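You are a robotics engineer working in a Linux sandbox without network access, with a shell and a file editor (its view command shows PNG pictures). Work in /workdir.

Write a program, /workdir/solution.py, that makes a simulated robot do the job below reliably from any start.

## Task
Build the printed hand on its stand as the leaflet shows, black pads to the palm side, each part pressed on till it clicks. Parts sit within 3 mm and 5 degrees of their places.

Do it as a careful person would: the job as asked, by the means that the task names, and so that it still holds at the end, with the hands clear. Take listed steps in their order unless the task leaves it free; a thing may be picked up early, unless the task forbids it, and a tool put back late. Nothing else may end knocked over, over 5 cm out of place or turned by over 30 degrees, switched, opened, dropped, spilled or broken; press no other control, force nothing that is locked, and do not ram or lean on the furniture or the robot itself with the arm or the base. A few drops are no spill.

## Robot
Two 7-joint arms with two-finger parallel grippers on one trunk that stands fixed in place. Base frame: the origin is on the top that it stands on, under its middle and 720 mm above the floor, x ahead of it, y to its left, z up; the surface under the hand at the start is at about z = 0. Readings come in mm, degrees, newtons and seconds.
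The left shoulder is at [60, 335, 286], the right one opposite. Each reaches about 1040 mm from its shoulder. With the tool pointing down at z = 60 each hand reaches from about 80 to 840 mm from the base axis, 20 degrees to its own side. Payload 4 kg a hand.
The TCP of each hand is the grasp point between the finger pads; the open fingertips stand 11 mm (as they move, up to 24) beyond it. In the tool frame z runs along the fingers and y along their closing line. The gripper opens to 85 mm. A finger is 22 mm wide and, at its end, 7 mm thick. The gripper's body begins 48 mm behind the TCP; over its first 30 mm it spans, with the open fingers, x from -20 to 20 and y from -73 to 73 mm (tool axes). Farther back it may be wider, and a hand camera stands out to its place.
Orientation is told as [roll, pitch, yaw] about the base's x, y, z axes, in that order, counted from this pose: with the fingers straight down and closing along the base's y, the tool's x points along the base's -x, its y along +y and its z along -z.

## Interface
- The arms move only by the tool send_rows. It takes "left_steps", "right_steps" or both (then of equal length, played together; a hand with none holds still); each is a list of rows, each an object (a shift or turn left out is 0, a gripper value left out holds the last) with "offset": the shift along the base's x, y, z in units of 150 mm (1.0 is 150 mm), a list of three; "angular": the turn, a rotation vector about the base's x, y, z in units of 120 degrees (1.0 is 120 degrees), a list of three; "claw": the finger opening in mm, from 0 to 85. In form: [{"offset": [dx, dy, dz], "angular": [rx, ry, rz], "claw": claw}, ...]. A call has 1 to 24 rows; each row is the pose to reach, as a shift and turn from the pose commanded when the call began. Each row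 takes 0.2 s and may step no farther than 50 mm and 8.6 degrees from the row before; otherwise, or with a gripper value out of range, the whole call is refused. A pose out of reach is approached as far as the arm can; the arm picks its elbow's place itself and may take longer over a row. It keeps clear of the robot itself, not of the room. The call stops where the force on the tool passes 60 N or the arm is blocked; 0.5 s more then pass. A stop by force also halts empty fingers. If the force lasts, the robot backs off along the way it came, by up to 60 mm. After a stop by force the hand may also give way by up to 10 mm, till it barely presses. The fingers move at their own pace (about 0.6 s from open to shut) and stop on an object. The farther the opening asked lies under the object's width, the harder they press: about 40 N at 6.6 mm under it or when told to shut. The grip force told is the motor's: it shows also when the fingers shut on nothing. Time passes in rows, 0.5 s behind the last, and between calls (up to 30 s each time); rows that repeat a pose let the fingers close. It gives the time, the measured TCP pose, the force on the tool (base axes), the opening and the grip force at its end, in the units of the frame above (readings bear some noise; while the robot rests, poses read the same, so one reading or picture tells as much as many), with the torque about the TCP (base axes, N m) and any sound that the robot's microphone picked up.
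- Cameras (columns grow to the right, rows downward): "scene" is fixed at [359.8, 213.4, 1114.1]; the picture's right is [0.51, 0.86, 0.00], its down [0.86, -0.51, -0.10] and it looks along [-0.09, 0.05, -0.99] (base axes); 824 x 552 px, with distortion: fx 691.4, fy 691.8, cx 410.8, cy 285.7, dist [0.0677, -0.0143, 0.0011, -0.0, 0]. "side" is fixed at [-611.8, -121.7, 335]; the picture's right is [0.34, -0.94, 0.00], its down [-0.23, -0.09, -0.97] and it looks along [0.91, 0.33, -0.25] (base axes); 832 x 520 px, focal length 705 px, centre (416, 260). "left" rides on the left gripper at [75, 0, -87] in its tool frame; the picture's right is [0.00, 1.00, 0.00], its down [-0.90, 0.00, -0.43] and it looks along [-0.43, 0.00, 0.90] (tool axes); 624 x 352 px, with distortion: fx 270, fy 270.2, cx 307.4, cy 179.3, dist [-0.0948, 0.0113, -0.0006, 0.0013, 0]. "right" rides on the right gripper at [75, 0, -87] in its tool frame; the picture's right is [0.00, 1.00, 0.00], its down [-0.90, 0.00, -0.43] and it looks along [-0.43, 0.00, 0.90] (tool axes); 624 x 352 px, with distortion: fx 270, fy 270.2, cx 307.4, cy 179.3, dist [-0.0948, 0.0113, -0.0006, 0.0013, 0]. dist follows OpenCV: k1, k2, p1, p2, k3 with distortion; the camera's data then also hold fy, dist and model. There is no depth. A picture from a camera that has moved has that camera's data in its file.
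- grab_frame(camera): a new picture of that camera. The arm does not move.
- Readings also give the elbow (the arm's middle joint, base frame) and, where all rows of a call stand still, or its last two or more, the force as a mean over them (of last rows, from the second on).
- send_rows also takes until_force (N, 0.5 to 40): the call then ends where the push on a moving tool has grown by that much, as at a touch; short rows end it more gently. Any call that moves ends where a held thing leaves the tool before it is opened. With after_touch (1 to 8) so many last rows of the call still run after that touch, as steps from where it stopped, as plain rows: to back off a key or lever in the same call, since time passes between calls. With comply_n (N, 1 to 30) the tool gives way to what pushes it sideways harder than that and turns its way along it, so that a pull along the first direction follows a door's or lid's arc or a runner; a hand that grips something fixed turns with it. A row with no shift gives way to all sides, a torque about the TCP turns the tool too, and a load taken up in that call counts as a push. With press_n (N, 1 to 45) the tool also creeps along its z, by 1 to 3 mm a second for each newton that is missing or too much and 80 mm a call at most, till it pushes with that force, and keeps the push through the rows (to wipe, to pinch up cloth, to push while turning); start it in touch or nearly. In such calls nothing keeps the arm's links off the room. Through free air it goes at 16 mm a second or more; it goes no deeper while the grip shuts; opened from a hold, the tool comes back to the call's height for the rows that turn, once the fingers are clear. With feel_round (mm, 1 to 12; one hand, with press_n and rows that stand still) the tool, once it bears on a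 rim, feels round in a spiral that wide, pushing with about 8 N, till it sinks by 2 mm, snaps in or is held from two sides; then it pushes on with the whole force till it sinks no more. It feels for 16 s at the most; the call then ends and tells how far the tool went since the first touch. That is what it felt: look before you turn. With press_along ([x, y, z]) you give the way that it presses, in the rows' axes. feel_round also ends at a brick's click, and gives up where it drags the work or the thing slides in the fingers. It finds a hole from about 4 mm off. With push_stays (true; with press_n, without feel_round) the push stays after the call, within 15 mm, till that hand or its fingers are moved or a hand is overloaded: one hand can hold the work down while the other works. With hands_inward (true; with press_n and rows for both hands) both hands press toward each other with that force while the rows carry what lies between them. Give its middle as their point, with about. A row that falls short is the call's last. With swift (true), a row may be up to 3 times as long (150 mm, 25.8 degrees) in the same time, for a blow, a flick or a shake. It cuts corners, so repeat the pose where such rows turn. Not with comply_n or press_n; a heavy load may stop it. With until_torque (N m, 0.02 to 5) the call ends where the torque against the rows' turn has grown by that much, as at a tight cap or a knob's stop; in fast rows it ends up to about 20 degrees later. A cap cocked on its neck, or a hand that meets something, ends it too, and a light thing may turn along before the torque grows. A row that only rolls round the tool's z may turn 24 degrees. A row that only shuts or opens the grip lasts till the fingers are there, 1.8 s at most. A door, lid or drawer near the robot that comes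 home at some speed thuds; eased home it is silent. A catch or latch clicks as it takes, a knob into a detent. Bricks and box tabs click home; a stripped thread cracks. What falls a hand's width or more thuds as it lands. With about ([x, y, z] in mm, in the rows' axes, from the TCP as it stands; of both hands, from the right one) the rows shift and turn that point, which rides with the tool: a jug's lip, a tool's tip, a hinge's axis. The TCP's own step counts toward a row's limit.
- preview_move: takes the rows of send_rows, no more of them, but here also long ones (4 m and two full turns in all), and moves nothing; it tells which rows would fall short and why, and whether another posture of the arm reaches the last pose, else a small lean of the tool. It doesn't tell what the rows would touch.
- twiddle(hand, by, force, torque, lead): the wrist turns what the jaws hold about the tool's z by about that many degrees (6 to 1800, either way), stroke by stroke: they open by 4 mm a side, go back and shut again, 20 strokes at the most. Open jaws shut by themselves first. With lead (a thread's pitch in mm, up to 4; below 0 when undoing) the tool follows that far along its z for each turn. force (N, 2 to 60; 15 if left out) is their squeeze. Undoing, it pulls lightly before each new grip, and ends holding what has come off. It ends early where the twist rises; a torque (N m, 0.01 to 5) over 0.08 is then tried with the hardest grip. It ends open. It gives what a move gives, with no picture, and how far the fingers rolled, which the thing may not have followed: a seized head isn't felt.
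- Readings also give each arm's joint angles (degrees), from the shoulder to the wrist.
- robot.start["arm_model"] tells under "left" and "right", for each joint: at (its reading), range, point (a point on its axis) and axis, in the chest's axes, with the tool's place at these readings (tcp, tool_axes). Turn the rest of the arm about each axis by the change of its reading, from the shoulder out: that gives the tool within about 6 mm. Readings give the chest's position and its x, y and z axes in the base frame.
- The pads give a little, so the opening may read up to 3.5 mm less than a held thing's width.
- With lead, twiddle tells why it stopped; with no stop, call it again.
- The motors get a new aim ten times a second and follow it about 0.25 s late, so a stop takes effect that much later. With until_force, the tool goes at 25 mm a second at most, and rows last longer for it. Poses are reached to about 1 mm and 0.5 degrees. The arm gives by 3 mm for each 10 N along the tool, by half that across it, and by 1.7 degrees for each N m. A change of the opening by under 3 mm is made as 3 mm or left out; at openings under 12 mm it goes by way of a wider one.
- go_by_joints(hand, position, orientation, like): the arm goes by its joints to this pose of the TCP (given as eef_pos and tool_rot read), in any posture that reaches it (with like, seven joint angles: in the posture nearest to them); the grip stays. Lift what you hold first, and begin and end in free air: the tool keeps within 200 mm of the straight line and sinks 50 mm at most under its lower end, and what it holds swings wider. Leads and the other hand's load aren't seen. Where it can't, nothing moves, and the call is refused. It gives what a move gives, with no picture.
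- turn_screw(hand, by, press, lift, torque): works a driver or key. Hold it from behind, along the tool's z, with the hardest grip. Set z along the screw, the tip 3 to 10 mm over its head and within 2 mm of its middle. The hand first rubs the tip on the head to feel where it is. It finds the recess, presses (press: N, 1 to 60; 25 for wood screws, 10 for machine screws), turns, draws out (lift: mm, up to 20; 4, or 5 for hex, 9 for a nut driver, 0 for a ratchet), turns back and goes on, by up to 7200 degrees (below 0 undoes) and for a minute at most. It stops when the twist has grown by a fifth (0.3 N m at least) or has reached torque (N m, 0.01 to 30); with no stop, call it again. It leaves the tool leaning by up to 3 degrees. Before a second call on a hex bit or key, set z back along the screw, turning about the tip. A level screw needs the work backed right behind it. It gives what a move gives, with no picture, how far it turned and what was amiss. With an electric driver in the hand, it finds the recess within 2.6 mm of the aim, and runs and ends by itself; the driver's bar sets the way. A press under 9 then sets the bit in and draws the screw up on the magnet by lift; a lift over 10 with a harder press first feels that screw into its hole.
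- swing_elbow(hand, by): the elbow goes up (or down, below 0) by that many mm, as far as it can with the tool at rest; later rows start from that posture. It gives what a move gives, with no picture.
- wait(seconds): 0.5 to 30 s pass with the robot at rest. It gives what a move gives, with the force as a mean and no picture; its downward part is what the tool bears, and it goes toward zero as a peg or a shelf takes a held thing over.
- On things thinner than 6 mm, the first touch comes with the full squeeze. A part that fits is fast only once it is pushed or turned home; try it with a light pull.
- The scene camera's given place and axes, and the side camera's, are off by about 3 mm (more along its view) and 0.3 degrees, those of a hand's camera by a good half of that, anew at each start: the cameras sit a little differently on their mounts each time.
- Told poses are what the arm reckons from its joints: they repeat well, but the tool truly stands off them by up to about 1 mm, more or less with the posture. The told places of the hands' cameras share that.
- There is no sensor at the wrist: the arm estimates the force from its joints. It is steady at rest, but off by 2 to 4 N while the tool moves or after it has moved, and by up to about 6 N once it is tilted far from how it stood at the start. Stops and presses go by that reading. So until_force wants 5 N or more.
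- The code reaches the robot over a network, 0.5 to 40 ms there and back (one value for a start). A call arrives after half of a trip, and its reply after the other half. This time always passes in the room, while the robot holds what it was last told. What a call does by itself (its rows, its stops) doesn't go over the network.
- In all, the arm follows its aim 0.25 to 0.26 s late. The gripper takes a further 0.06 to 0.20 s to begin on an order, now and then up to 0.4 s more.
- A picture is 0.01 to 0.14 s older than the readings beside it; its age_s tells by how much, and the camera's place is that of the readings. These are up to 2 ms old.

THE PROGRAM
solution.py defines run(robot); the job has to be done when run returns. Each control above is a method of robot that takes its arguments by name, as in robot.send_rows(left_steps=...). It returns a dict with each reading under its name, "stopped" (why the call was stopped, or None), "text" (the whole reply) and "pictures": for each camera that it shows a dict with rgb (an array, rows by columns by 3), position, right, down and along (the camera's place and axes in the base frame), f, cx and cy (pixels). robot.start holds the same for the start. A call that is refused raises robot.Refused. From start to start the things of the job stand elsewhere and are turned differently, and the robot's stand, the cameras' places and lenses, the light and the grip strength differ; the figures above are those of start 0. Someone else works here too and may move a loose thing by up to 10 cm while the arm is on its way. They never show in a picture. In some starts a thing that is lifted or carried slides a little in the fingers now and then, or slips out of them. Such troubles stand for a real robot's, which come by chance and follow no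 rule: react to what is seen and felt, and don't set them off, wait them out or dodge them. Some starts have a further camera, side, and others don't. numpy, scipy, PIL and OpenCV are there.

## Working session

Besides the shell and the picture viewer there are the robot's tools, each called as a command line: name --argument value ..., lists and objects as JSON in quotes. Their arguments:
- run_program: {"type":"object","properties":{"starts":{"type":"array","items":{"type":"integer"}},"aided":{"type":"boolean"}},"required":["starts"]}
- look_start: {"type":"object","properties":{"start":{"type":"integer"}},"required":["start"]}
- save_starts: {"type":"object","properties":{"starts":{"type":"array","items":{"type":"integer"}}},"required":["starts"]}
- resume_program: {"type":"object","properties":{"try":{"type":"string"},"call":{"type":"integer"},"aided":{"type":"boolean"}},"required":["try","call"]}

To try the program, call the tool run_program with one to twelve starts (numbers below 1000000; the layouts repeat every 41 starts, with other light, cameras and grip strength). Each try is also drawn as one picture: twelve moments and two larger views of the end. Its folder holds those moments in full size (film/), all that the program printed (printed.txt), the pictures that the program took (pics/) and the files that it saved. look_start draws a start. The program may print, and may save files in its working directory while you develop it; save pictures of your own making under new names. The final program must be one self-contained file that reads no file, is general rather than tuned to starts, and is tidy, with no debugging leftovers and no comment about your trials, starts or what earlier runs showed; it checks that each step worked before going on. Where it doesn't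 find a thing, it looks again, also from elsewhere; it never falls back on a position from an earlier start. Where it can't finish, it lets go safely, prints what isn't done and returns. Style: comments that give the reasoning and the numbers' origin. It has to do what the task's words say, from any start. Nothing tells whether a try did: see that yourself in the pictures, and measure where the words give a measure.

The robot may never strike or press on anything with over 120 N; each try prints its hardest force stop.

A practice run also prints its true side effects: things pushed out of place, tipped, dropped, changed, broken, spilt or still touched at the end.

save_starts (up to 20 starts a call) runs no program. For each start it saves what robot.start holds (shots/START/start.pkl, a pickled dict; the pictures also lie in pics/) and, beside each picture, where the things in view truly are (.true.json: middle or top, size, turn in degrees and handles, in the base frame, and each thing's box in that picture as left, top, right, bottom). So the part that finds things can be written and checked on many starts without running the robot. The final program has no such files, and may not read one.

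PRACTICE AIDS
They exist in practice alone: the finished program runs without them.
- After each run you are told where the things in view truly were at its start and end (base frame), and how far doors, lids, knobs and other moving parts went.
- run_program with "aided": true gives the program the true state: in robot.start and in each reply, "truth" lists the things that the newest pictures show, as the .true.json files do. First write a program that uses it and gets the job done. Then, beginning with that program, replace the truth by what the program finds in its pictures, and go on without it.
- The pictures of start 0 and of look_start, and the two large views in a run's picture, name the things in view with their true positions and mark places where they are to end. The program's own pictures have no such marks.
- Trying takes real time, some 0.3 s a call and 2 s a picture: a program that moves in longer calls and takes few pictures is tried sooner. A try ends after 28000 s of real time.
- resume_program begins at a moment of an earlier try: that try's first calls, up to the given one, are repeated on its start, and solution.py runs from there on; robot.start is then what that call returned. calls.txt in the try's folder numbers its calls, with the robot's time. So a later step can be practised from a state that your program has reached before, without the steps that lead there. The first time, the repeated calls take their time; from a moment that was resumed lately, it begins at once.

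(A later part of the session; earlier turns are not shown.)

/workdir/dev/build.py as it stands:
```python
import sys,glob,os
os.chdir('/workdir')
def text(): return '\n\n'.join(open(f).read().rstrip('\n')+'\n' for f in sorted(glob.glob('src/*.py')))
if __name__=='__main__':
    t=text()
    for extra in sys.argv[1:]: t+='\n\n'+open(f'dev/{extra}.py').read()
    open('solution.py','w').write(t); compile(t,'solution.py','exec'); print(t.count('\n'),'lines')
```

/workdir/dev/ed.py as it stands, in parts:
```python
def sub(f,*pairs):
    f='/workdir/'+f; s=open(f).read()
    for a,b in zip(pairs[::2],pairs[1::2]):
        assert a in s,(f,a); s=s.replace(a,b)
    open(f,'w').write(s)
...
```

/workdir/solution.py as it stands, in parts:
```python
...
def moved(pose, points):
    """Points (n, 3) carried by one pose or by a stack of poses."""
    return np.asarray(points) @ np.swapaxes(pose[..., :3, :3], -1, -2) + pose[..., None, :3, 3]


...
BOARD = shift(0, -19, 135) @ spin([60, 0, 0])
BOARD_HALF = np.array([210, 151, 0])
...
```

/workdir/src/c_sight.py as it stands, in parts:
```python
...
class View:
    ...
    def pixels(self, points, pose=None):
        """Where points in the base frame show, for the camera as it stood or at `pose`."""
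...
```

```bash
cd /workdir; cat src/f_job.py
```

```text
# ------------------------------------------------------------------------ job

TRIES = 12      # at one part; a stop on the bench takes one, and so does each setback
ROUND = 24      # so many looks with the hand cameras cover the whole bench


class Job:
    """The work itself, each step checked before the next."""

    def __init__(self, robot):
        self.bench = Bench(robot)
        self.plan = Planner(self.bench)
        self.lens = {arm: View(robot.start["pictures"][arm.side]) for arm in self.bench.arms}
        self.busy = None        # the arm that is away from its rest
        self.overviews = []     # the first, wide pictures
        self.looks = 0

    # Getting about.

    def rest(self, arm):
        if not self.travel(arm, self.plan.rests[arm][0]):
            raise Setback(f"the {arm.side} arm finds no way to its rest")
        self.busy = None

    def travel(self, arm, goal, opening=None):
        """Takes the hand to the goal, its fingers as narrow as may be; tells if there was a way."""
        if self.busy not in (arm, None):
            self.rest(self.busy)
        if opening and opening < arm.opening - 3:
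            arm.fingers(opening)
        route = self.plan.route(arm, goal, self.plan.obstacles(arm, resting=False))
        if route is None:
            return False
        self.busy = arm
        try:
            for pose, joints in route:
                arm.swing(pose, joints)
        except self.bench.robot.Refused:
            return False
        if opening and opening > arm.opening + 3:
            arm.fingers(opening)
        return True

    # Finding things.

    def get_bearings(self):
        """Finds the stand and the leaflet, and with them where the arms may go."""
        bench, views = self.bench, self.overviews
        views += [bench.picture(arm) for arm in [None] + bench.arms]
        # At 350 mm the fingers are well above the leaflet, the tallest thing on the bench. An
        # arm may hide the stand, so they draw in and then part till it shows.
        for turn, draw in ((0, 0), (0, 120), (20, 0)):
            for arm in bench.arms:
                polar = arm.polar(arm.aim[None])
                polar[0, :2] += turn * arm.outward, -draw
                polar[0, 1:3] = np.maximum(polar[0, 1:3], (260, 350))
                arm.move(arm.line(arm.unpolar(polar)[0]), WIDE)
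            views += [bench.picture(arm) for arm in [None] + bench.arms]
            found = (pose for pose in map(find_stand, views[-6:]) if pose is not None)
            bench.stand = next(found, None)
            if bench.stand is not None:
                break
        else:
            raise DeadEnd("the stand isn't to be seen")
        bench.leaflet = find_leaflet(views, bench.stand)
        for arm in bench.arms:
            self.plan.choose_rest(arm)

    def get_ready(self):
        """Takes the arms out of the fixed camera's view, and then calibrates their own."""
        bench, views = self.bench, self.overviews
        # The arm that is farther out goes first, so that the other needn't pass it.
        for arm in sorted(bench.arms, key=lambda arm: -arm.aim[1, 3] * arm.outward):
            self.rest(arm)
        views.append(bench.picture())
        bench.leaflet = find_leaflet(views, bench.stand)
        for view in views[::-1]:
            bench.take_in(view)
        for arm in bench.arms:
            if arm.stand is None:
                self.calibrate(arm)

    def calibrate(self, arm):
        """Views of the stand from four sides tell how the camera sits, and where the stand is."""
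        bench, views = self.bench, []
        sides = np.array([bench.stand @ flat(yaw=yaw) for yaw in range(0, 360, 90)])
        sides = sides[np.argsort(arm.polar(sides @ DOWN)[:, 3])]    # the wrist turns one way
        # Where the hand can't be right over the stand, it gets as near to that as it can.
        shifts = itertools.product((0, -30, 30, -70), (0, -35, 35), (0, 40), (0, -25, 25, -45, 45))
        shifts = np.array([flat(yaw=yaw) @ shift(x + 10, y, z)
                           for x, y, z, yaw in sorted(shifts, key=lambda each: np.abs(each).sum())])
        # The first, high view makes sure of what stands round about before the hand goes low.
        for side, height in zip(sides[[0, 0, 1, 2, 3]], (300, 85, 125, 85, 125)):
            tools = side @ shifts @ shift(z=height) @ DOWN
            tools = tools[self.plan.room_to_look(arm, tools) > 12]
            if any(self.travel(arm, tool, WIDE) for tool in tools[:3]):
                views.append(bench.picture(arm))
                if len(views) == 1:
                    self.overviews += views
                    bench.leaflet = find_leaflet(self.overviews, bench.stand)
                    bench.take_in(views[0])
        if len(views) < 3:
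            raise Setback(f"the {arm.side} hand can't get round the stand")
        solids = [solid for thing in bench.things for solid in thing.solids(1)]
        # The mounts are off by some 2 mm (more along the view) and 0.2 degrees.
        best = fit(views, "white", STAND, bench.stand, (8, 8, 0.7, 0.1, 0.1, 2),
                   (16, 9, 5, 3, 2, 2), solids, (2, 2, 3, 0.2, 0.2, 0.25))
        if best.missed > 0.5:
            raise Setback("the stand doesn't show clearly")
        arm.mount = arm.mount @ best.mount
        arm.stand = shift(z=best.pose[2, 3]) @ flat(*best.pose[:2, 3], yaw_of(best.pose))
        bench.stand = flat(*best.pose[:2, 3], yaw_of(best.pose))
        for view in views[1:]:
            bench.take_in(view)

    def look_from_best(self, spots, worth):
        # Till the palm is found, the fingers stay above its height.
        lowest = 130 if self.bench.loose("white") and not self.bench.coloured("white") else 85
        for arm, tool in self.plan.best_views(self.lens, spots, worth, lowest, self.busy)[:6]:
            if self.travel(arm, tool, WIDE):
                self.bench.look(arm)
                return True
        return False

    def inspect(self, things):
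        """Looks at the things from where their sides show that haven't been seen yet."""
        headings = np.exp(1j * np.radians(range(0, 360, 30)))

        def shown(thing, eyes):
            """How well each side shows; beyond 220 mm a pad gets too small in the picture."""
            away = np.reshape(eyes, (-1, 3)) - thing.middle()
            square = unit(away)[:, :2] @ np.array([headings.real, headings.imag])
            return np.clip(square, 0, 0.65) * np.minimum(220 / length(away), 1)[:, None] ** 2

        def worth(eyes):
            news = [shown(thing, eyes) - 0.9 * shown(thing, thing.eyes).max(0, initial=0)
                    for thing in things]
            return np.maximum(news, 0).sum(2).T

        screens = [self.bench.solids(1, [thing]) for thing in things]
        return self.look_from_best([(thing.extent(solids), solids)
                                    for thing, solids in zip(things, screens)], worth)

    def search(self):
        """Looks at as much as it can of the bench that is still unseen, the nearer part first."""
        bench, solids = self.bench, self.bench.solids(0)
        points = bench.unseen[distance(bench.unseen, solids) > 10]
        hand = (self.busy or bench.arms[0]).aim
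        far = length(points - bench.stand[:3, 3]) + length(points - hand[:3, 3])
        points = points[np.argsort(far + self.plan.chance.uniform(0, 300, len(points)))]
        near, others = points[:25], points[25:]
        if len(near) and not self.look_from_best([(point + PATCH, solids) for point in near],
                                                 lambda eyes: length(eyes[:, None] - near) < 450):
            bench.unseen = others

    def survey(self, part):
        """Looks round till the part is known for sure; at first, till all of them are."""
        bench = self.bench
        for turn in range(5 * ROUND):
            if turn % ROUND == 0:
                bench.unseen = bench.grid(40, 15, 20)
            # Every other round starts afresh, from what the fixed camera shows.
            if turn % (2 * ROUND) == 0:
                if turn:
                    bench.things = [thing for thing in bench.things if thing.colour != part.colour]
                bench.look()
            wanted = PARTS if self.looks < ROUND and not bench.built else [part]
            colours = {each.colour for each in wanted if not bench.find(each)}
            if not colours:
                return bench.find(part)
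            self.looks += 1
            doubtful = [thing for thing in bench.things
                        if not thing.sure and thing.colour in colours and len(thing.eyes) < 12]
            # Now and then it searches even so, lest a stubborn doubt take up all the looks.
            if not (doubtful and turn % 8 < 7 and self.inspect(doubtful)):
                self.search()
        raise DeadEnd(f"the {part.name} isn't to be found")

    # Handling parts.

    def recheck(self, arm, thing):
        """Measures the thing from close by; someone may have moved it meanwhile."""
        view, solids = self.bench.picture(arm), self.bench.solids(0, [thing])
        best = fit([view], thing.colour, thing.part.pieces, thing.pose, on_ground(2, 4), (7, 4, 2),
                   solids)
        if best.missed < 0.6:
            thing.pose = best.pose
        elif screened(thing.extent(solids), view.pose[:3, 3], solids).mean() < 0.3:
            self.bench.things.remove(thing)
            self.bench.take_in(view)
            raise Setback(f"the {thing.part.name} isn't where it was")

    def lift(self, thing, way):
        """Takes the thing; tells False, with nothing touched, if no route leads to it."""
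        arm, part = way.arm, thing.part
        if not self.travel(arm, backed_off(thing.pose @ way.grip.tool), way.opening):
            return False
        self.recheck(arm, thing)
        try:
            if arm.touch(thing.pose @ way.grip.tool, 10):
                self.bench.things.remove(thing)
                raise Setback(f"the fingers met something on their way to the {part.name}")
            self.recheck(arm, thing)
            if length((thing.pose @ way.grip.tool - arm.pose)[:3, 3]) > 1.2:
                arm.move(arm.line(thing.pose @ way.grip.tool, step=5))
            self.bench.things.remove(thing)
            arm.fingers(0)
            # The pads give by up to 3.5 mm; across its corners a link is 3.4 mm wider.
            if not part.width - 4 < arm.opening < way.grip.width + (2 if way.grip.direct else 6):
                arm.fingers(way.opening)
                raise Setback(f"the fingers didn't close squarely on the {part.name}")
            # The jaws centre and square the part; only its place along them stays as it was.
            arm.held, arm.hold = part, inverse(way.grip.tool)
            arm.hold[[0, 2], 3] = (inverse(arm.pose) @ thing.pose)[[0, 2], 3]
        finally:
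            arm.move(arm.line(backed_off(arm.aim), step=14))
        return True

    def measure_hold(self, arm):
        """Finds out whether the part has slid in the fingers, and to where."""
        if not arm.holding():
            raise Setback(f"the {arm.held.name} has slipped out")
        pose = find_held(self.bench.picture(arm), arm)
        if pose is not None:
            arm.hold = inverse(arm.pose) @ pose

    def carry(self, arm, pose):
        """Brings the held part to the pose and measures it in the fingers there."""
        if not self.travel(arm, pose @ inverse(arm.hold)):
            raise Setback(f"no clear way for the {arm.held.name}")
        self.measure_hold(arm)

    def let_go(self, arm, opening):
        arm.fingers(opening)
        arm.held = None
        arm.move(arm.line(backed_off(arm.aim), step=14))

    def set_down(self, arm, pose, opening):
        part = arm.held
        self.carry(arm, backed_off(pose @ inverse(arm.hold)) @ arm.hold)
        if not arm.touch(shift(z=8) @ pose @ inverse(arm.hold), 8):
            arm.touch(raised(shift(z=-6) @ pose @ inverse(arm.hold), 0.5), 6, step=2)
        self.bench.things.append(Thing(part.colour, pose, part))
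        self.let_go(arm, opening)
        self.bench.look(arm)

    def press_on(self, arm):
        """Sets the held part on its peg and pushes till it clicks."""
        part = arm.held
        seat = arm.stand @ part.seat

        def tool(height):
            return shift(z=height) @ seat @ inverse(arm.hold)

        def height():
            return (arm.pose @ arm.hold - seat)[2, 3]

        self.carry(arm, shift(z=part.hover) @ seat)
        arm.move(arm.line(tool(part.hover - 3)))
        arm.sounds.clear()
        if not arm.touch(tool(part.socket + 6), 8):
            for _ in range(3):
                if length((arm.pose - tool(0))[:2, 3]) > 0.6:
                    arm.move([tool(part.socket + 6)])
            arm.touch(tool(-12), 6)
        if height() < -9 and part.under:
            self.bench.built.remove(part.under)
            arm.move(arm.line(tool(part.hover), step=10))
            raise Setback(f"the {part.under.name} has come off again")
        # The peg's chamfer takes up 1.5 mm; farther off, the part comes to rest on its top.
        if part.socket / 2 < height() < part.socket + 5:
            arm.press(20, 1, feel_round=5)
        if not arm.clicked() and height() > part.socket - 3:
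            arm.move(arm.line(tool(part.hover), step=10))
            raise Setback(f"the {part.name} doesn't go onto its peg")
        for force in (28, 36):      # push fits take up to 24 N
            if not arm.clicked():
                arm.press(force, 2.4)
        # One that is jammed would pull those under it apart; let go, it rights itself.
        self.let_go(arm, part.width + 12)
        if not arm.clicked():
            self.bench.things.append(Thing(part.colour, seat, part, sure=True))
            raise Setback(f"the {part.name} didn't click")
        self.bench.built.append(part)

    def move_aside(self, thing, keep_off=None):
        """Puts the thing on a free spot; tells whether there was a way to do that."""
        ways = self.plan.ways_to_lift(thing, grips_for(thing))
        for way, pose in self.plan.stopovers(thing, ways, keep_off):
            goal = backed_off(pose @ way.grip.tool)
            if self.plan.can_carry(thing, way, goal) and self.lift(thing, way):
                self.set_down(way.arm, pose, way.opening)
                return True
        return False

    def add(self, part):
        """One go at the part: presses it on, or first moves it or what is in its way."""
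        bench = self.bench
        thing = self.survey(part)
        others = sorted((other for other in bench.things if other.sure and other is not thing),
                        key=lambda other: length(other.middle() - thing.middle()))
        seated = part.solids(bench.stand @ part.seat, 0)
        if any(distance(other.extent([]), seated).min() < 20 and self.move_aside(other)
               for other in others):
            return
        for way in self.plan.direct_ways(thing, self.busy)[:4]:
            goal = shift(z=part.hover) @ way.arm.stand @ part.seat @ way.grip.tool
            if self.plan.can_carry(thing, way, goal) and self.lift(thing, way):
                self.press_on(way.arm)
                return
        # A leaning hand comes low over the bench for some 130 mm.
        if not (self.move_aside(thing)
                or any(length(other.middle() - thing.middle()) < 130
                       and self.move_aside(other, thing.middle()) for other in others)):
            bench.things.remove(thing)
            raise Setback(f"the {part.name} can't be gripped where it is")

    def empty_hands(self):
        """Stands what a hand still holds on the bench, where it can be looked at afresh."""
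        for arm in self.bench.arms:
            part, pose = arm.held, arm.pose @ arm.hold
            if not part:
                continue
            arm.fingers(0)
            if not arm.holding():
                arm.held, seat = None, arm.stand @ part.seat
                if length((pose - seat)[:2, 3]) < 5:    # it may have dropped onto its peg
                    self.bench.things.append(Thing(part.colour, seat, part, sure=True))
                continue
            way = Way(0, arm, Grip(inverse(arm.hold), arm.opening, False), arm.opening + 17)
            for _, spot in self.plan.stopovers(Thing(part.colour, pose, part), [way]):
                if self.travel(arm, backed_off(spot @ way.grip.tool)):
                    self.set_down(arm, spot, way.opening)
                    break
            else:
                arm.touch(shift(z=-arm.aim[2, 3]) @ arm.aim, 6)
                self.let_go(arm, way.opening)

    def work(self):
        bench = self.bench
        self.get_bearings()
        tries = Counter()
        while bench.missing():
            part = bench.missing()[0]
            tries[part] += 1
            if tries[part] > TRIES:
                raise DeadEnd(f"the {part.name} isn't on after {TRIES} tries")
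            try:
                self.empty_hands()
                if any(arm.stand is None for arm in bench.arms):
                    self.get_ready()
                self.add(part)
            except Setback as setback:
                print(f"Setback: {setback}.")

    def withdraw(self):
        self.empty_hands()
        if self.busy:
            self.rest(self.busy)


def run(robot):
    job = Job(robot)
    for stage in (job.work, job.withdraw):
        try:
            stage()
        except (Setback, DeadEnd, robot.Refused) as trouble:
            print(f"Stopped: {trouble}.")
    left = [part.name for part in job.bench.missing()]
    print("Not pressed on: " + ", ".join(left) + "." if left else "The hand is built.")
```

View /workdir/runs/018_start56/film.png

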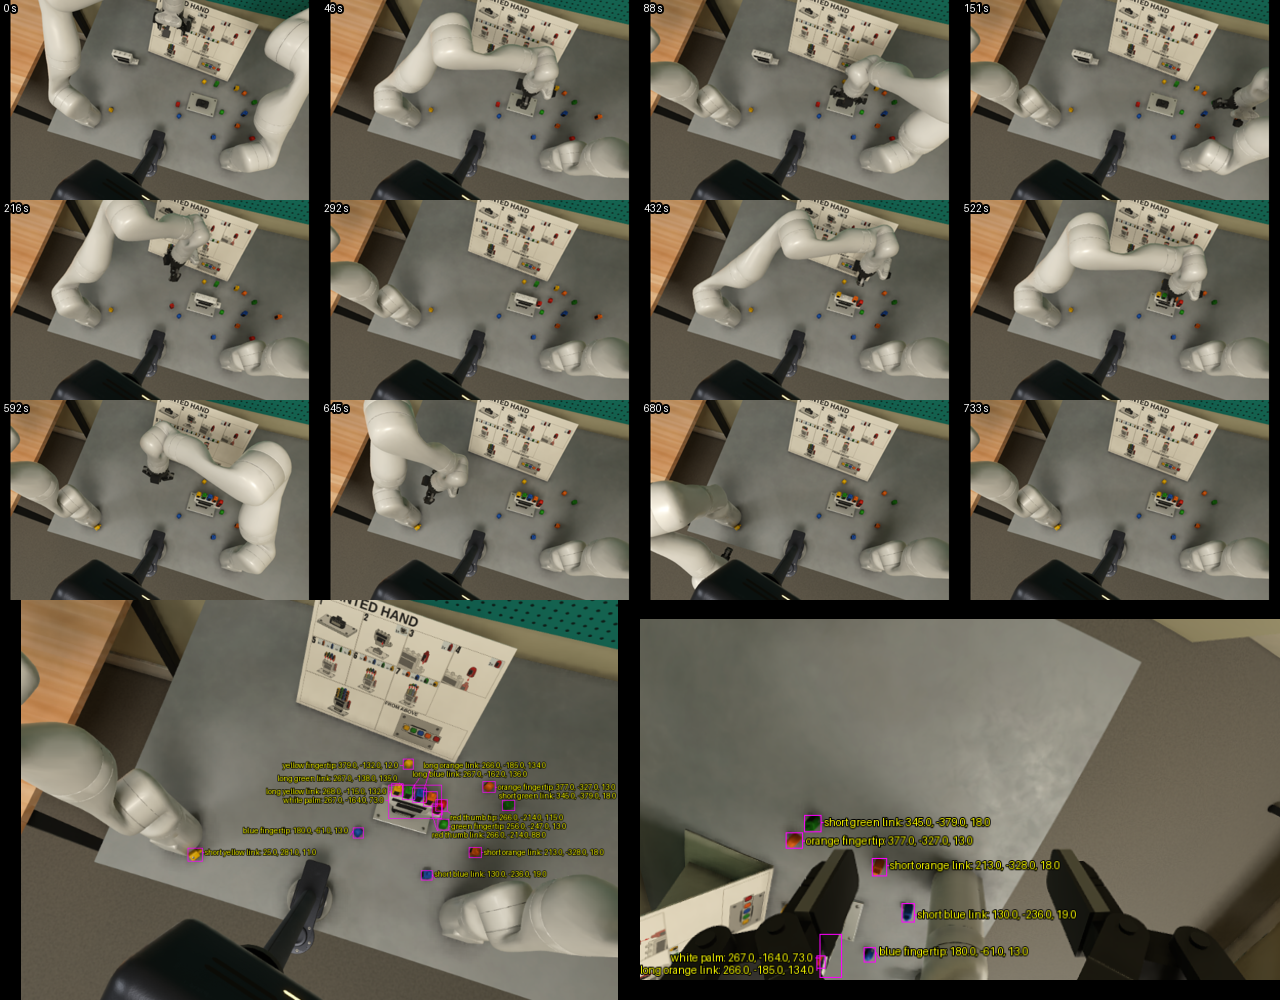

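```bash
cd /workdir; cat src/c_sight.py; cat dev/mk.sh; ls runs/018_start56/pics | tail -5
```

```text
# ---------------------------------------------------------------------- sight

# Each colour's hue once the bench is balanced to grey, and how far off it may be seen.
HUES = {"red": (3, 14), "orange": (22, 13), "yellow": (44, 15), "green": (116, 32),
        "blue": (221, 28)}


class View:
    """A picture, its camera, and the moving things (blinds) that stood in its way."""

    def __init__(self, picture, blinds=(), arm=None):
        self.blinds, self.arm = list(blinds), arm
        self.told = camera_pose(picture)
        self.focal = np.array([picture["f"], picture.get("fy", picture["f"])], float)
        self.centre = np.array([picture["cx"], picture["cy"]], float)
        self.dist = np.array(picture.get("dist", np.zeros(5)), float)
        rgb = np.asarray(picture["rgb"], np.float32)
        some = rgb[::4, ::4].reshape(-1, 3) + 1
        some = some[some.mean(1) >= np.percentile(some.mean(1), 35)]
        # Most of any picture is grey bench or white robot, which tells the colour cast.
        self.rgb = cv2.GaussianBlur(rgb / np.median(some / some.mean(1)[:, None], 0), (0, 0), 0.7)
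        self.size = np.array(rgb.shape[1::-1])
        self.channels = {}

    @property
    def pose(self):
        return self.told @ self.arm.mount if self.arm else self.told

    @property
    def exact(self):
        """Whether it is from a hand camera that has been calibrated."""
        return self.arm is not None and self.arm.stand is not None

    def channel(self, colour):
        """How much of that colour each pixel has. It mixes linearly, so blur moves no edge."""
        if colour not in self.channels:
            if colour in HUES:
                hue, saturation, value = cv2.split(cv2.cvtColor(self.rgb, cv2.COLOR_RGB2HSV))
                near = np.clip((HUES[colour][1] - np.abs(wrap(hue - HUES[colour][0]))) / 6, 0, 1)
                self.channels[colour] = saturation * value * near
            else:
                self.channels[colour] = self.rgb.mean(2)
        return self.channels[colour]

    def pixels(self, points, pose=None):
        """Where points in the base frame show, for the camera as it stood or at `pose`."""
        seen = moved(inverse(self.pose if pose is None else pose), points)
        x, y = np.moveaxis(seen[..., :2] / np.maximum(seen[..., 2:], 1), -1, 0)
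        k1, k2, p1, p2, k3 = self.dist
        r = np.minimum(x * x + y * y, 2.6)      # the lens model only holds inside the picture
        gain = 1 + r * (k1 + r * (k2 + r * k3)) + np.clip(2 * (p1 * y + p2 * x), -0.1, 0.1)
        return np.stack([x * gain + p2 * r, y * gain + p1 * r], -1) * self.focal + self.centre

    def on_level(self, pixel, z):
        """The point at that height that shows at the pixel."""
        plain = ((np.array(pixel, float) - self.centre) / self.focal)[None, None]
        way = self.pose[:3, :3] @ np.r_[cv2.undistortPoints(plain, np.eye(3), self.dist).ravel(), 1]
        return self.pose[:3, 3] + way * (z - self.pose[2, 3]) / min(way[2], -1e-3)

    def scale(self, points):
        """Pixels to the mm there."""
        return self.focal[0] / np.maximum((points - self.pose[:3, 3]) @ self.pose[:3, 2], 1)

    def resolves(self, points):
        """Whether a fingertip there would show large enough, and steeply enough to be placed."""
        steep = unit(self.pose[:3, 3] - points)[..., 2]
        return (steep > 0.4) & (steep * self.scale(points) > 0.3)

    def frames(self, pixels, border=3):
        return ((pixels > border) & (pixels < self.size - 1 - border)).all(-1)

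    def shows(self, points, solids=()):
        return (self.frames(self.pixels(points))
                & ~screened(points, self.pose[:3, 3], self.blinds + list(solids)))


def sample(image, pixels):
    return map_coordinates(image, np.moveaxis(pixels[..., ::-1], -1, 0), order=1, mode="nearest")


def hull(pixels):
    """The indices of a convex outline, closed, and the outward normals of its sides."""
    loop = cv2.convexHull(pixels.astype(np.float32), returnPoints=False).ravel()
    loop = np.r_[loop, loop[0]]
    return loop, unit(np.diff(pixels[loop], axis=0))[:, ::-1] * (1, -1)


def faces(piece, pose, eye):
    towards = moved(inverse(pose), [eye])[0] - piece.corners.mean(0)
    return piece.facing is None or unit(towards) @ piece.facing > 0.2


def rim(view, camera, pieces, pose):
    """Points along a thing's outlines in a view, the outward normals there, and the signs."""
    points, normals, signs = [np.zeros((0, 3))], [np.zeros((0, 2))], [np.zeros(0)]
    for piece in pieces:
        if not faces(piece, pose, camera[:3, 3]):
            continue
        pixels = view.pixels(moved(pose, piece.corners), camera)
        loop, outward = hull(pixels)
        run = np.r_[0, np.cumsum(length(np.diff(pixels[loop], axis=0)))]
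        at = np.arange(1, run[-1], max(2, run[-1] / 160))
        along = np.transpose([np.interp(at, run, axis) for axis in piece.corners[loop].T])
        spots = view.pixels(moved(pose, along), camera)
        keep = np.ones(len(at), bool)
        for other in piece.hidden:
            if faces(other, pose, camera[:3, 3]):
                cover = view.pixels(moved(pose, other.corners), camera)
                edge, out = hull(cover)
                keep &= ((spots[:, None] - cover[edge[1:]]) * out).sum(2).max(1) > 2
        points.append(along[keep])
        normals.append(outward[np.searchsorted(run, at[keep]) - 1])
        signs.append(np.full(keep.sum(), piece.sign))
    return np.vstack(points), np.vstack(normals), np.concatenate(signs)


def edges(image, pixels, normals, signs, reach):
    """How far along each normal the picture has its edge, and whether it has one at all."""
    steps = np.arange(-np.ceil(reach) - 1.5, np.ceil(reach) + 1.6, 0.5)
    profile = sample(image, pixels[:, None] + steps[:, None] * normals[:, None])
    drop = profile[:, :-4] + profile[:, 1:-3] - profile[:, 3:-1] - profile[:, 4:]
    drop = drop * signs[:, None] / 3
    before, here, after = drop[:, :-2], drop[:, 1:-1], drop[:, 2:]
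    steps = steps[3:-3]
    peaks = here * (here >= before) * (here > after) * np.exp(-(steps / reach) ** 2)
    best = np.arange(len(pixels)), peaks.argmax(1)
    bend = np.minimum(before[best] - 2 * here[best] + after[best], -1e-6)
    offsets = steps[best[1]] + np.clip(0.25 * (before[best] - after[best]) / bend, -0.25, 0.25)
    return offsets, peaks[best] > 1.1       # grey levels a pixel; the grain gives under one


def nudge(change):
    return shift(*change[:3]) @ spin(change[3:6])


Fit = namedtuple("Fit", "pose mount missed")    # missed: the share of the outline without an edge


def fit(views, colour, pieces, pose, spread, reaches, solids=(), mount_spread=(0,) * 6):
    """Moves a thing's outlines onto the edges in the views.

    The spreads tell how far the thing (along and about its axes, set level) and the camera on
    its mount may well be off; each round looks for edges within the next of `reaches` pixels.
    """
    spread = np.r_[spread, mount_spread].astype(float)
    change, steps = np.zeros(12), np.eye(12)[spread > 0] * 0.01
    level = shift(*pose[:3, 3]) @ flat(yaw=yaw_of(pose))
    attitude = inverse(level) @ pose

    def placed(change):
        return level @ nudge((change * spread)[:6]) @ attitude, nudge((change * spread)[6:])

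    for reach in reaches:
        matches, looked = [], 0
        thing, mount = placed(change)
        for view in views:
            points, normals, signs = rim(view, view.pose @ mount, pieces, thing)
            pixels = view.pixels(moved(thing, points), view.pose @ mount)
            offsets, found = edges(view.channel(colour), pixels, normals, signs, reach)
            shown = view.shows(moved(thing, points), solids)
            looked, keep = looked + shown.sum(), shown & found
            matches.append((view, points[keep], normals[keep],
                            (pixels + offsets[:, None] * normals)[keep]))

        def gaps(change):
            thing, mount = placed(change)
            return np.concatenate(
                [((view.pixels(moved(thing, points), view.pose @ mount) - edge) * normals).sum(1)
                 for view, points, normals, edge in matches])

        gap, step = gaps(change), np.zeros(len(steps))
        slopes = np.transpose([(gaps(change + little) - gap) * 100 for little in steps])
        for _ in range(4):
            # Wrong edges get little weight. Neighbouring points err together, so each one
            # counts as good to a whole pixel only.
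            weighted = slopes.T / (1 + ((gap + slopes @ step) / (0.35 * reach)) ** 2)
            step = -np.linalg.solve(weighted @ slopes + np.eye(len(steps)),
                                    weighted @ gap + change[spread > 0])
        change[spread > 0] += step
    # Ten more points count as missed, so that a mere glimpse proves nothing.
    return Fit(*placed(change), 1 - (np.abs(gap + slopes @ step) < 1.3).sum() / (looked + 10))


def bright_rectangles(view, piece, area, solids=()):
    """Poses at which a level, rectangular piece best meets edges on all four of its sides.

    `area` holds the corners of the ground to search. Places before or behind the solids are
    left out. The yaw is found modulo 180.
    """
    grain, (half_x, half_y, z) = 2.5, piece.corners.max(0)
    x, y = np.meshgrid(*(np.arange(a, b, grain) for a, b in zip(area.min(0)[:2], area.max(0)[:2])))
    level = np.dstack([x, y, np.full_like(x, z)])
    image = sample(view.channel("white"), view.pixels(level))      # as seen from straight above
    image = cv2.GaussianBlur(np.log(image + 15), (0, 0), 0.8)
    eye, few = view.pose[:3, 3], level[::6, ::6]
    beyond = eye + (few - eye) * eye[2] / (eye[2] - z)
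    shown = view.shows(beyond.reshape(-1, 3), solids).reshape(few.shape[:2]).astype(np.uint8)
    slopes, yaws = np.dstack(np.gradient(image)[::-1]), np.arange(-180, 0, 5)
    patch = np.dstack(np.meshgrid(*[np.arange(-33, 34) * grain] * 2))
    scores = np.zeros((len(yaws),) + x.shape, np.float32)
    for score, yaw in zip(scores, yaws):
        axes = flat(yaw=yaw)[:2, :2].T.astype(np.float32)
        for (out, along), half, span in ((axes, half_x, half_y), (axes[::-1], half_y, half_x)):
            sides = np.exp(-((np.abs(patch @ out) - half) / 2) ** 2)
            sides *= np.abs(patch @ along) < span - 2
            sides *= np.sign(patch @ out) / sides.sum()
            # Any step of 10 % in brightness counts fully, so a few harsh edges don't win.
            score -= cv2.filter2D(np.tanh(slopes @ out / 0.02), -1, sides)
    best = scores.max(0) / 2 * cv2.resize(shown, x.shape[::-1], interpolation=cv2.INTER_NEAREST)
    # Three sides of four, as at the end of any bright bar, would score 0.75.
    peaks = np.argwhere((best == cv2.dilate(best, np.ones((13, 13)))) & (best > 0.8))
    return [flat(x[j, i], y[j, i], yaws[scores[:, j, i].argmax()])
            for j, i in peaks[np.argsort(-best[tuple(peaks.T)])][:3]]


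def on_ground(mm, degrees):
    """The spread of a thing that can only slide and turn on the bench."""
    return mm, mm, 0, 0, 0, degrees


def find_stand(view):
    """The stand is a black block on a pale plate, somewhere before the robot."""
    for pose in bright_rectangles(view, STAND[0], corners((0, 780), (-720, 720), [0])):
        best = fit([view], "white", STAND, pose, on_ground(6, 4), (5, 3, 2))
        block, *plate = sample(view.channel("white"), view.pixels(
            moved(best.pose, [(0, 0, SEAT_HEIGHT), (-52, 0, 6), (52, 0, 6)])))
        if block < 0.5 * min(plate):
            return best.pose
    return None


def find_leaflet(views, stand):
    """The leaflet is a white board behind the stand: brighter inside its rim than outside."""
    tries = stand @ np.array([flat(*place) for place in itertools.product(
        range(-220, 221, 11), range(160, 361, 9), range(-27, 28, 3))])
    border = np.array([side for k in np.linspace(-0.9, 0.9, 9)
                       for side in ((k, -1, 0), (k, 1, 0), (-1, k, 0), (1, k, 0))])
    scores = 0
    for view in views:
        inner, outer = (view.pixels(moved(tries @ BOARD, border * BOARD_HALF + mm * np.trunc(border)))
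                        for mm in (-7, 7))
        image = np.log(view.channel("white") + 15)
        step = np.clip(sample(image, inner) - sample(image, outer) - 0.08, -0.1, 0.2)
        scores = scores + (step * view.frames(inner) * view.frames(outer)).sum(1)
    pieces = [Piece(moved(BOARD, SQUARE * BOARD_HALF), 1)]
    return fit(views, "white", pieces, tries[scores.argmax()], (15, 15, 0, 0, 0, 4), (8, 5, 4),
               trunk_solids(0)).pose


# A patch of one colour: its convex outline, middle and area, and a cut-out (1 on it, 0 off it).
Blob = namedtuple("Blob", "view outline pixel area origin share", defaults=[None] * 5)


def middle_of(pixels):
    sums = cv2.moments(cv2.convexHull(pixels.astype(np.float32)))
    return np.array([sums["m10"], sums["m01"]]) / max(sums["m00"], 1)


def blobs(view, colour):
    amount = view.channel(colour)
    # The parts' saturation is 0.6 to 0.95; that of floor and walls stays under 0.4.
    mask = (amount > 9) & (amount > 0.42 * view.rgb.max(2))
    count, labels, stats, _ = cv2.connectedComponentsWithStats(mask.astype(np.uint8))
    # Measured against the colour close by, a shaded face counts as fully as a lit one.
    share = np.clip(amount / (0.7 * np.maximum(cv2.dilate(amount, np.ones((7, 7))), 16)), 0, 1)
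    for label in range(1, count):
        left, top, width, height, area = stats[label]
        x, y = max(left - 30, 0), max(top - 30, 0)
        window = np.s_[y:top + height + 30, x:left + width + 30]
        own = (labels[window] == label).astype(np.uint8)
        # A part's side can lie in deep shadow, but its top is always lit.
        if area >= 25 and (amount[window] * own).max() > 22:
            outline = (cv2.convexHull(cv2.findNonZero(own)) + (x, y)).astype(np.float32)
            yield Blob(view, outline, middle_of(outline), area, np.array([x, y]),
                       share[window] * cv2.dilate(own, np.ones((7, 7))))


def covers(blob, point):
    """Whether the point shows on the blob, give or take what the camera's place is off by."""
    inside = cv2.pointPolygonTest(blob.outline, blob.view.pixels([point])[0].tolist(), True)
    return inside / blob.view.scale(point) > (-2 if blob.view.exact else -9)


def misfit(blob, pieces, pose):
    """By what share of its area a blob differs from how a part would look at that pose."""
    drawn = np.zeros(np.array(blob.share.shape) * 2, np.uint8)
    pieces = [piece for piece in pieces if faces(piece, pose, blob.view.pose[:3, 3])]
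    outlines = [blob.view.pixels(moved(pose, piece.corners)) for piece in pieces]
    # Each view is off by up to 2 mm with the arm's posture; that much of a shift is free.
    free = 2 * blob.view.scale(pose[:3, 3])
    origin = blob.origin - np.clip(blob.pixel - middle_of(np.vstack(outlines)), -free, free)
    for piece, pixels in zip(pieces, outlines):
        fine = np.round(np.clip((pixels - origin) * 2 + 0.5, -999, 999) * 16).astype(np.int32)
        cv2.fillConvexPoly(drawn, cv2.convexHull(fine), 255 * (piece.sign > 0), shift=4)
    drawn = cv2.GaussianBlur(cv2.resize(drawn, blob.share.shape[::-1]), (0, 0), 1.4)
    share = np.minimum(drawn / np.float32(0.75 * 255), 1)
    # The 200 pixels added make a small, far blob count for less.
    return ((share - blob.share) ** 2).sum() / (blob.area + 200)


Guess = namedtuple("Guess", "cost part pose costs")     # the cost is the mean of the views' costs


def guess_part(parts, seen, stand, lying=False):
    """Which of the parts, all of one colour, the blobs may show, and how: the best guess first."""
    def judged(part, pieces, pose):
        costs = np.array([misfit(blob, pieces, pose) for blob in seen])
        return Guess(costs.mean(), part, pose, costs)

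    def spot(z):
        return np.mean([blob.view.on_level(blob.pixel, z) for blob in seen], 0)

    rough, guesses = [], []
    for part, quarter in itertools.product(parts, range(4 if lying else 1)):
        z = HALF if lying else part.middle[2]
        middle = spot(z + ground_at(stand, spot(z + PLATE[2] / 2)))
        poses = [shift(*middle) @ flat(yaw=90 * quarter + yaw) @ spin([90 * lying, 0, 0])
                 @ shift(*-part.middle) for yaw in range(0, 90, 15)]
        bare = [piece for piece in part.pieces if piece.sign > 0]
        rough.append(min((judged(part, bare, pose) for pose in poses), key=BY_COST))
    for _, part, pose, _ in sorted(rough, key=BY_COST)[:2 + lying]:
        # It may also lie on a rounded corner, which is 1.7 mm farther out than a side.
        for turn in range(0, 360, 45 if lying else 90):
            start = shift(z=1.7 * (turn % 90 > 0)) @ pose @ flat(yaw=turn)
            best = fit([blob.view for blob in seen], part.colour, part.pieces, start,
                       on_ground(3, 10), (5, 3, 2))
            guesses.append(judged(part, part.pieces, best.pose))
    if not lying and min(guesses, key=BY_COST).cost > 0.06:
        guesses += guess_part(parts, seen, stand, lying=True)
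    return sorted(guesses, key=BY_COST)


def guess_palm(views, pose, solids):
    """The palm fitted either way round; the cost is the share of its outline that is missed."""
    fits = [fit(views, "white", PALM.pieces, pose @ flat(yaw=yaw), on_ground(6, 5),
                (9, 5, 3, 2), solids) for yaw in (0, 180)]
    guesses = [Guess(each.missed, PALM, each.pose, np.array([each.missed])) for each in fits]
    return sorted(guesses, key=BY_COST)


def find_palm(view, area, solids):
    """The palm's top is a bright bar, with a lower one at its end for the thumb."""
    for pose in bright_rectangles(view, PALM.pieces[0], area, solids):
        best = guess_palm([view], pose, solids)[0]
        if best.cost < 0.25:
            return best.pose
    return None


def find_held(view, arm):
    """Where the part in the arm's fingers is now, or None if the picture doesn't tell.

    The jaws shade its sides, so only its ends count. One picture can't tell a slide along the
    line of sight; the part is taken to have gone the way its weight pulls.
    """
    part = arm.held
    view.blinds = [box(arm.pose @ flat(yaw=yaw), (-12, arm.opening / 2 - 3.2, -30), (12, 50, 60))
                   for yaw in (0, 180) if part is not PALM]
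    fits = []
    for drop in (0, 4, 8, 12):
        best = fit([view], part.colour, part.pieces, shift(z=-drop) @ arm.pose @ arm.hold,
                   part.play, (7, 4, 3, 2))
        fits.append(best._replace(missed=best.missed + drop / 150))     # short slides are likelier
        if best.missed < 0.35:
            break
    best = min(fits, key=attrgetter("missed"))
    return best.pose if best.missed < 0.6 else None
#!/bin/bash
cd /workdir; python dev/build.py hook; [ -n "$1" ] && (echo "_PALM=$1"; cat dev/drop.py) >> solution.py; sed -i 's/print(f"Setback: {setback}.")/pass/; s/"Not pressed on: " + ", ".join(left) + "."/"Not on: "+left[0]/' solution.py
395_scene.png
397_left.json
397_left.png
399_left.json
399_left.png
```

```bash
cd /workdir; cat > /tmp/e1.py <<'EOF'
import sys; sys.path.insert(0,'dev')
from ed import *
sub('src/c_sight.py',
'''    scores = 0
    for view in views:
        inner, outer = (view.pixels(moved(tries @ BOARD, border * BOARD_HALF + mm * np.trunc(border)))
                        for mm in (-7, 7))
''','''    rims = [moved(tries @ BOARD, border * BOARD_HALF + mm * np.trunc(border)) for mm in (-7, 7)]
    scores = 0
    for view in views:
        inner, outer = map(view.pixels, rims)
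''')
EOF
cat dev/ed.py | head -20; python /tmp/e1.py; python dev/build.py; awk 'length>100' solution.py | wc -l; wc -l solution.py; grep -n "truth\|_M\b\|dbg\|pickle\|open(" solution.py; python -c "import solution"
```

```text
def sub(f,*pairs):
    f='/workdir/'+f; s=open(f).read()
    for a,b in zip(pairs[::2],pairs[1::2]):
        assert a in s,(f,a); s=s.replace(a,b)
    open(f,'w').write(s)
def cut(f,a,b,new):
    f='/workdir/'+f; s=open(f).read(); i=s.index(a); j=s.index(b,i) if b else len(s)
    open(f,'w').write(s[:i]+new+s[j:])
1840 lines
0
1840 solution.py
```

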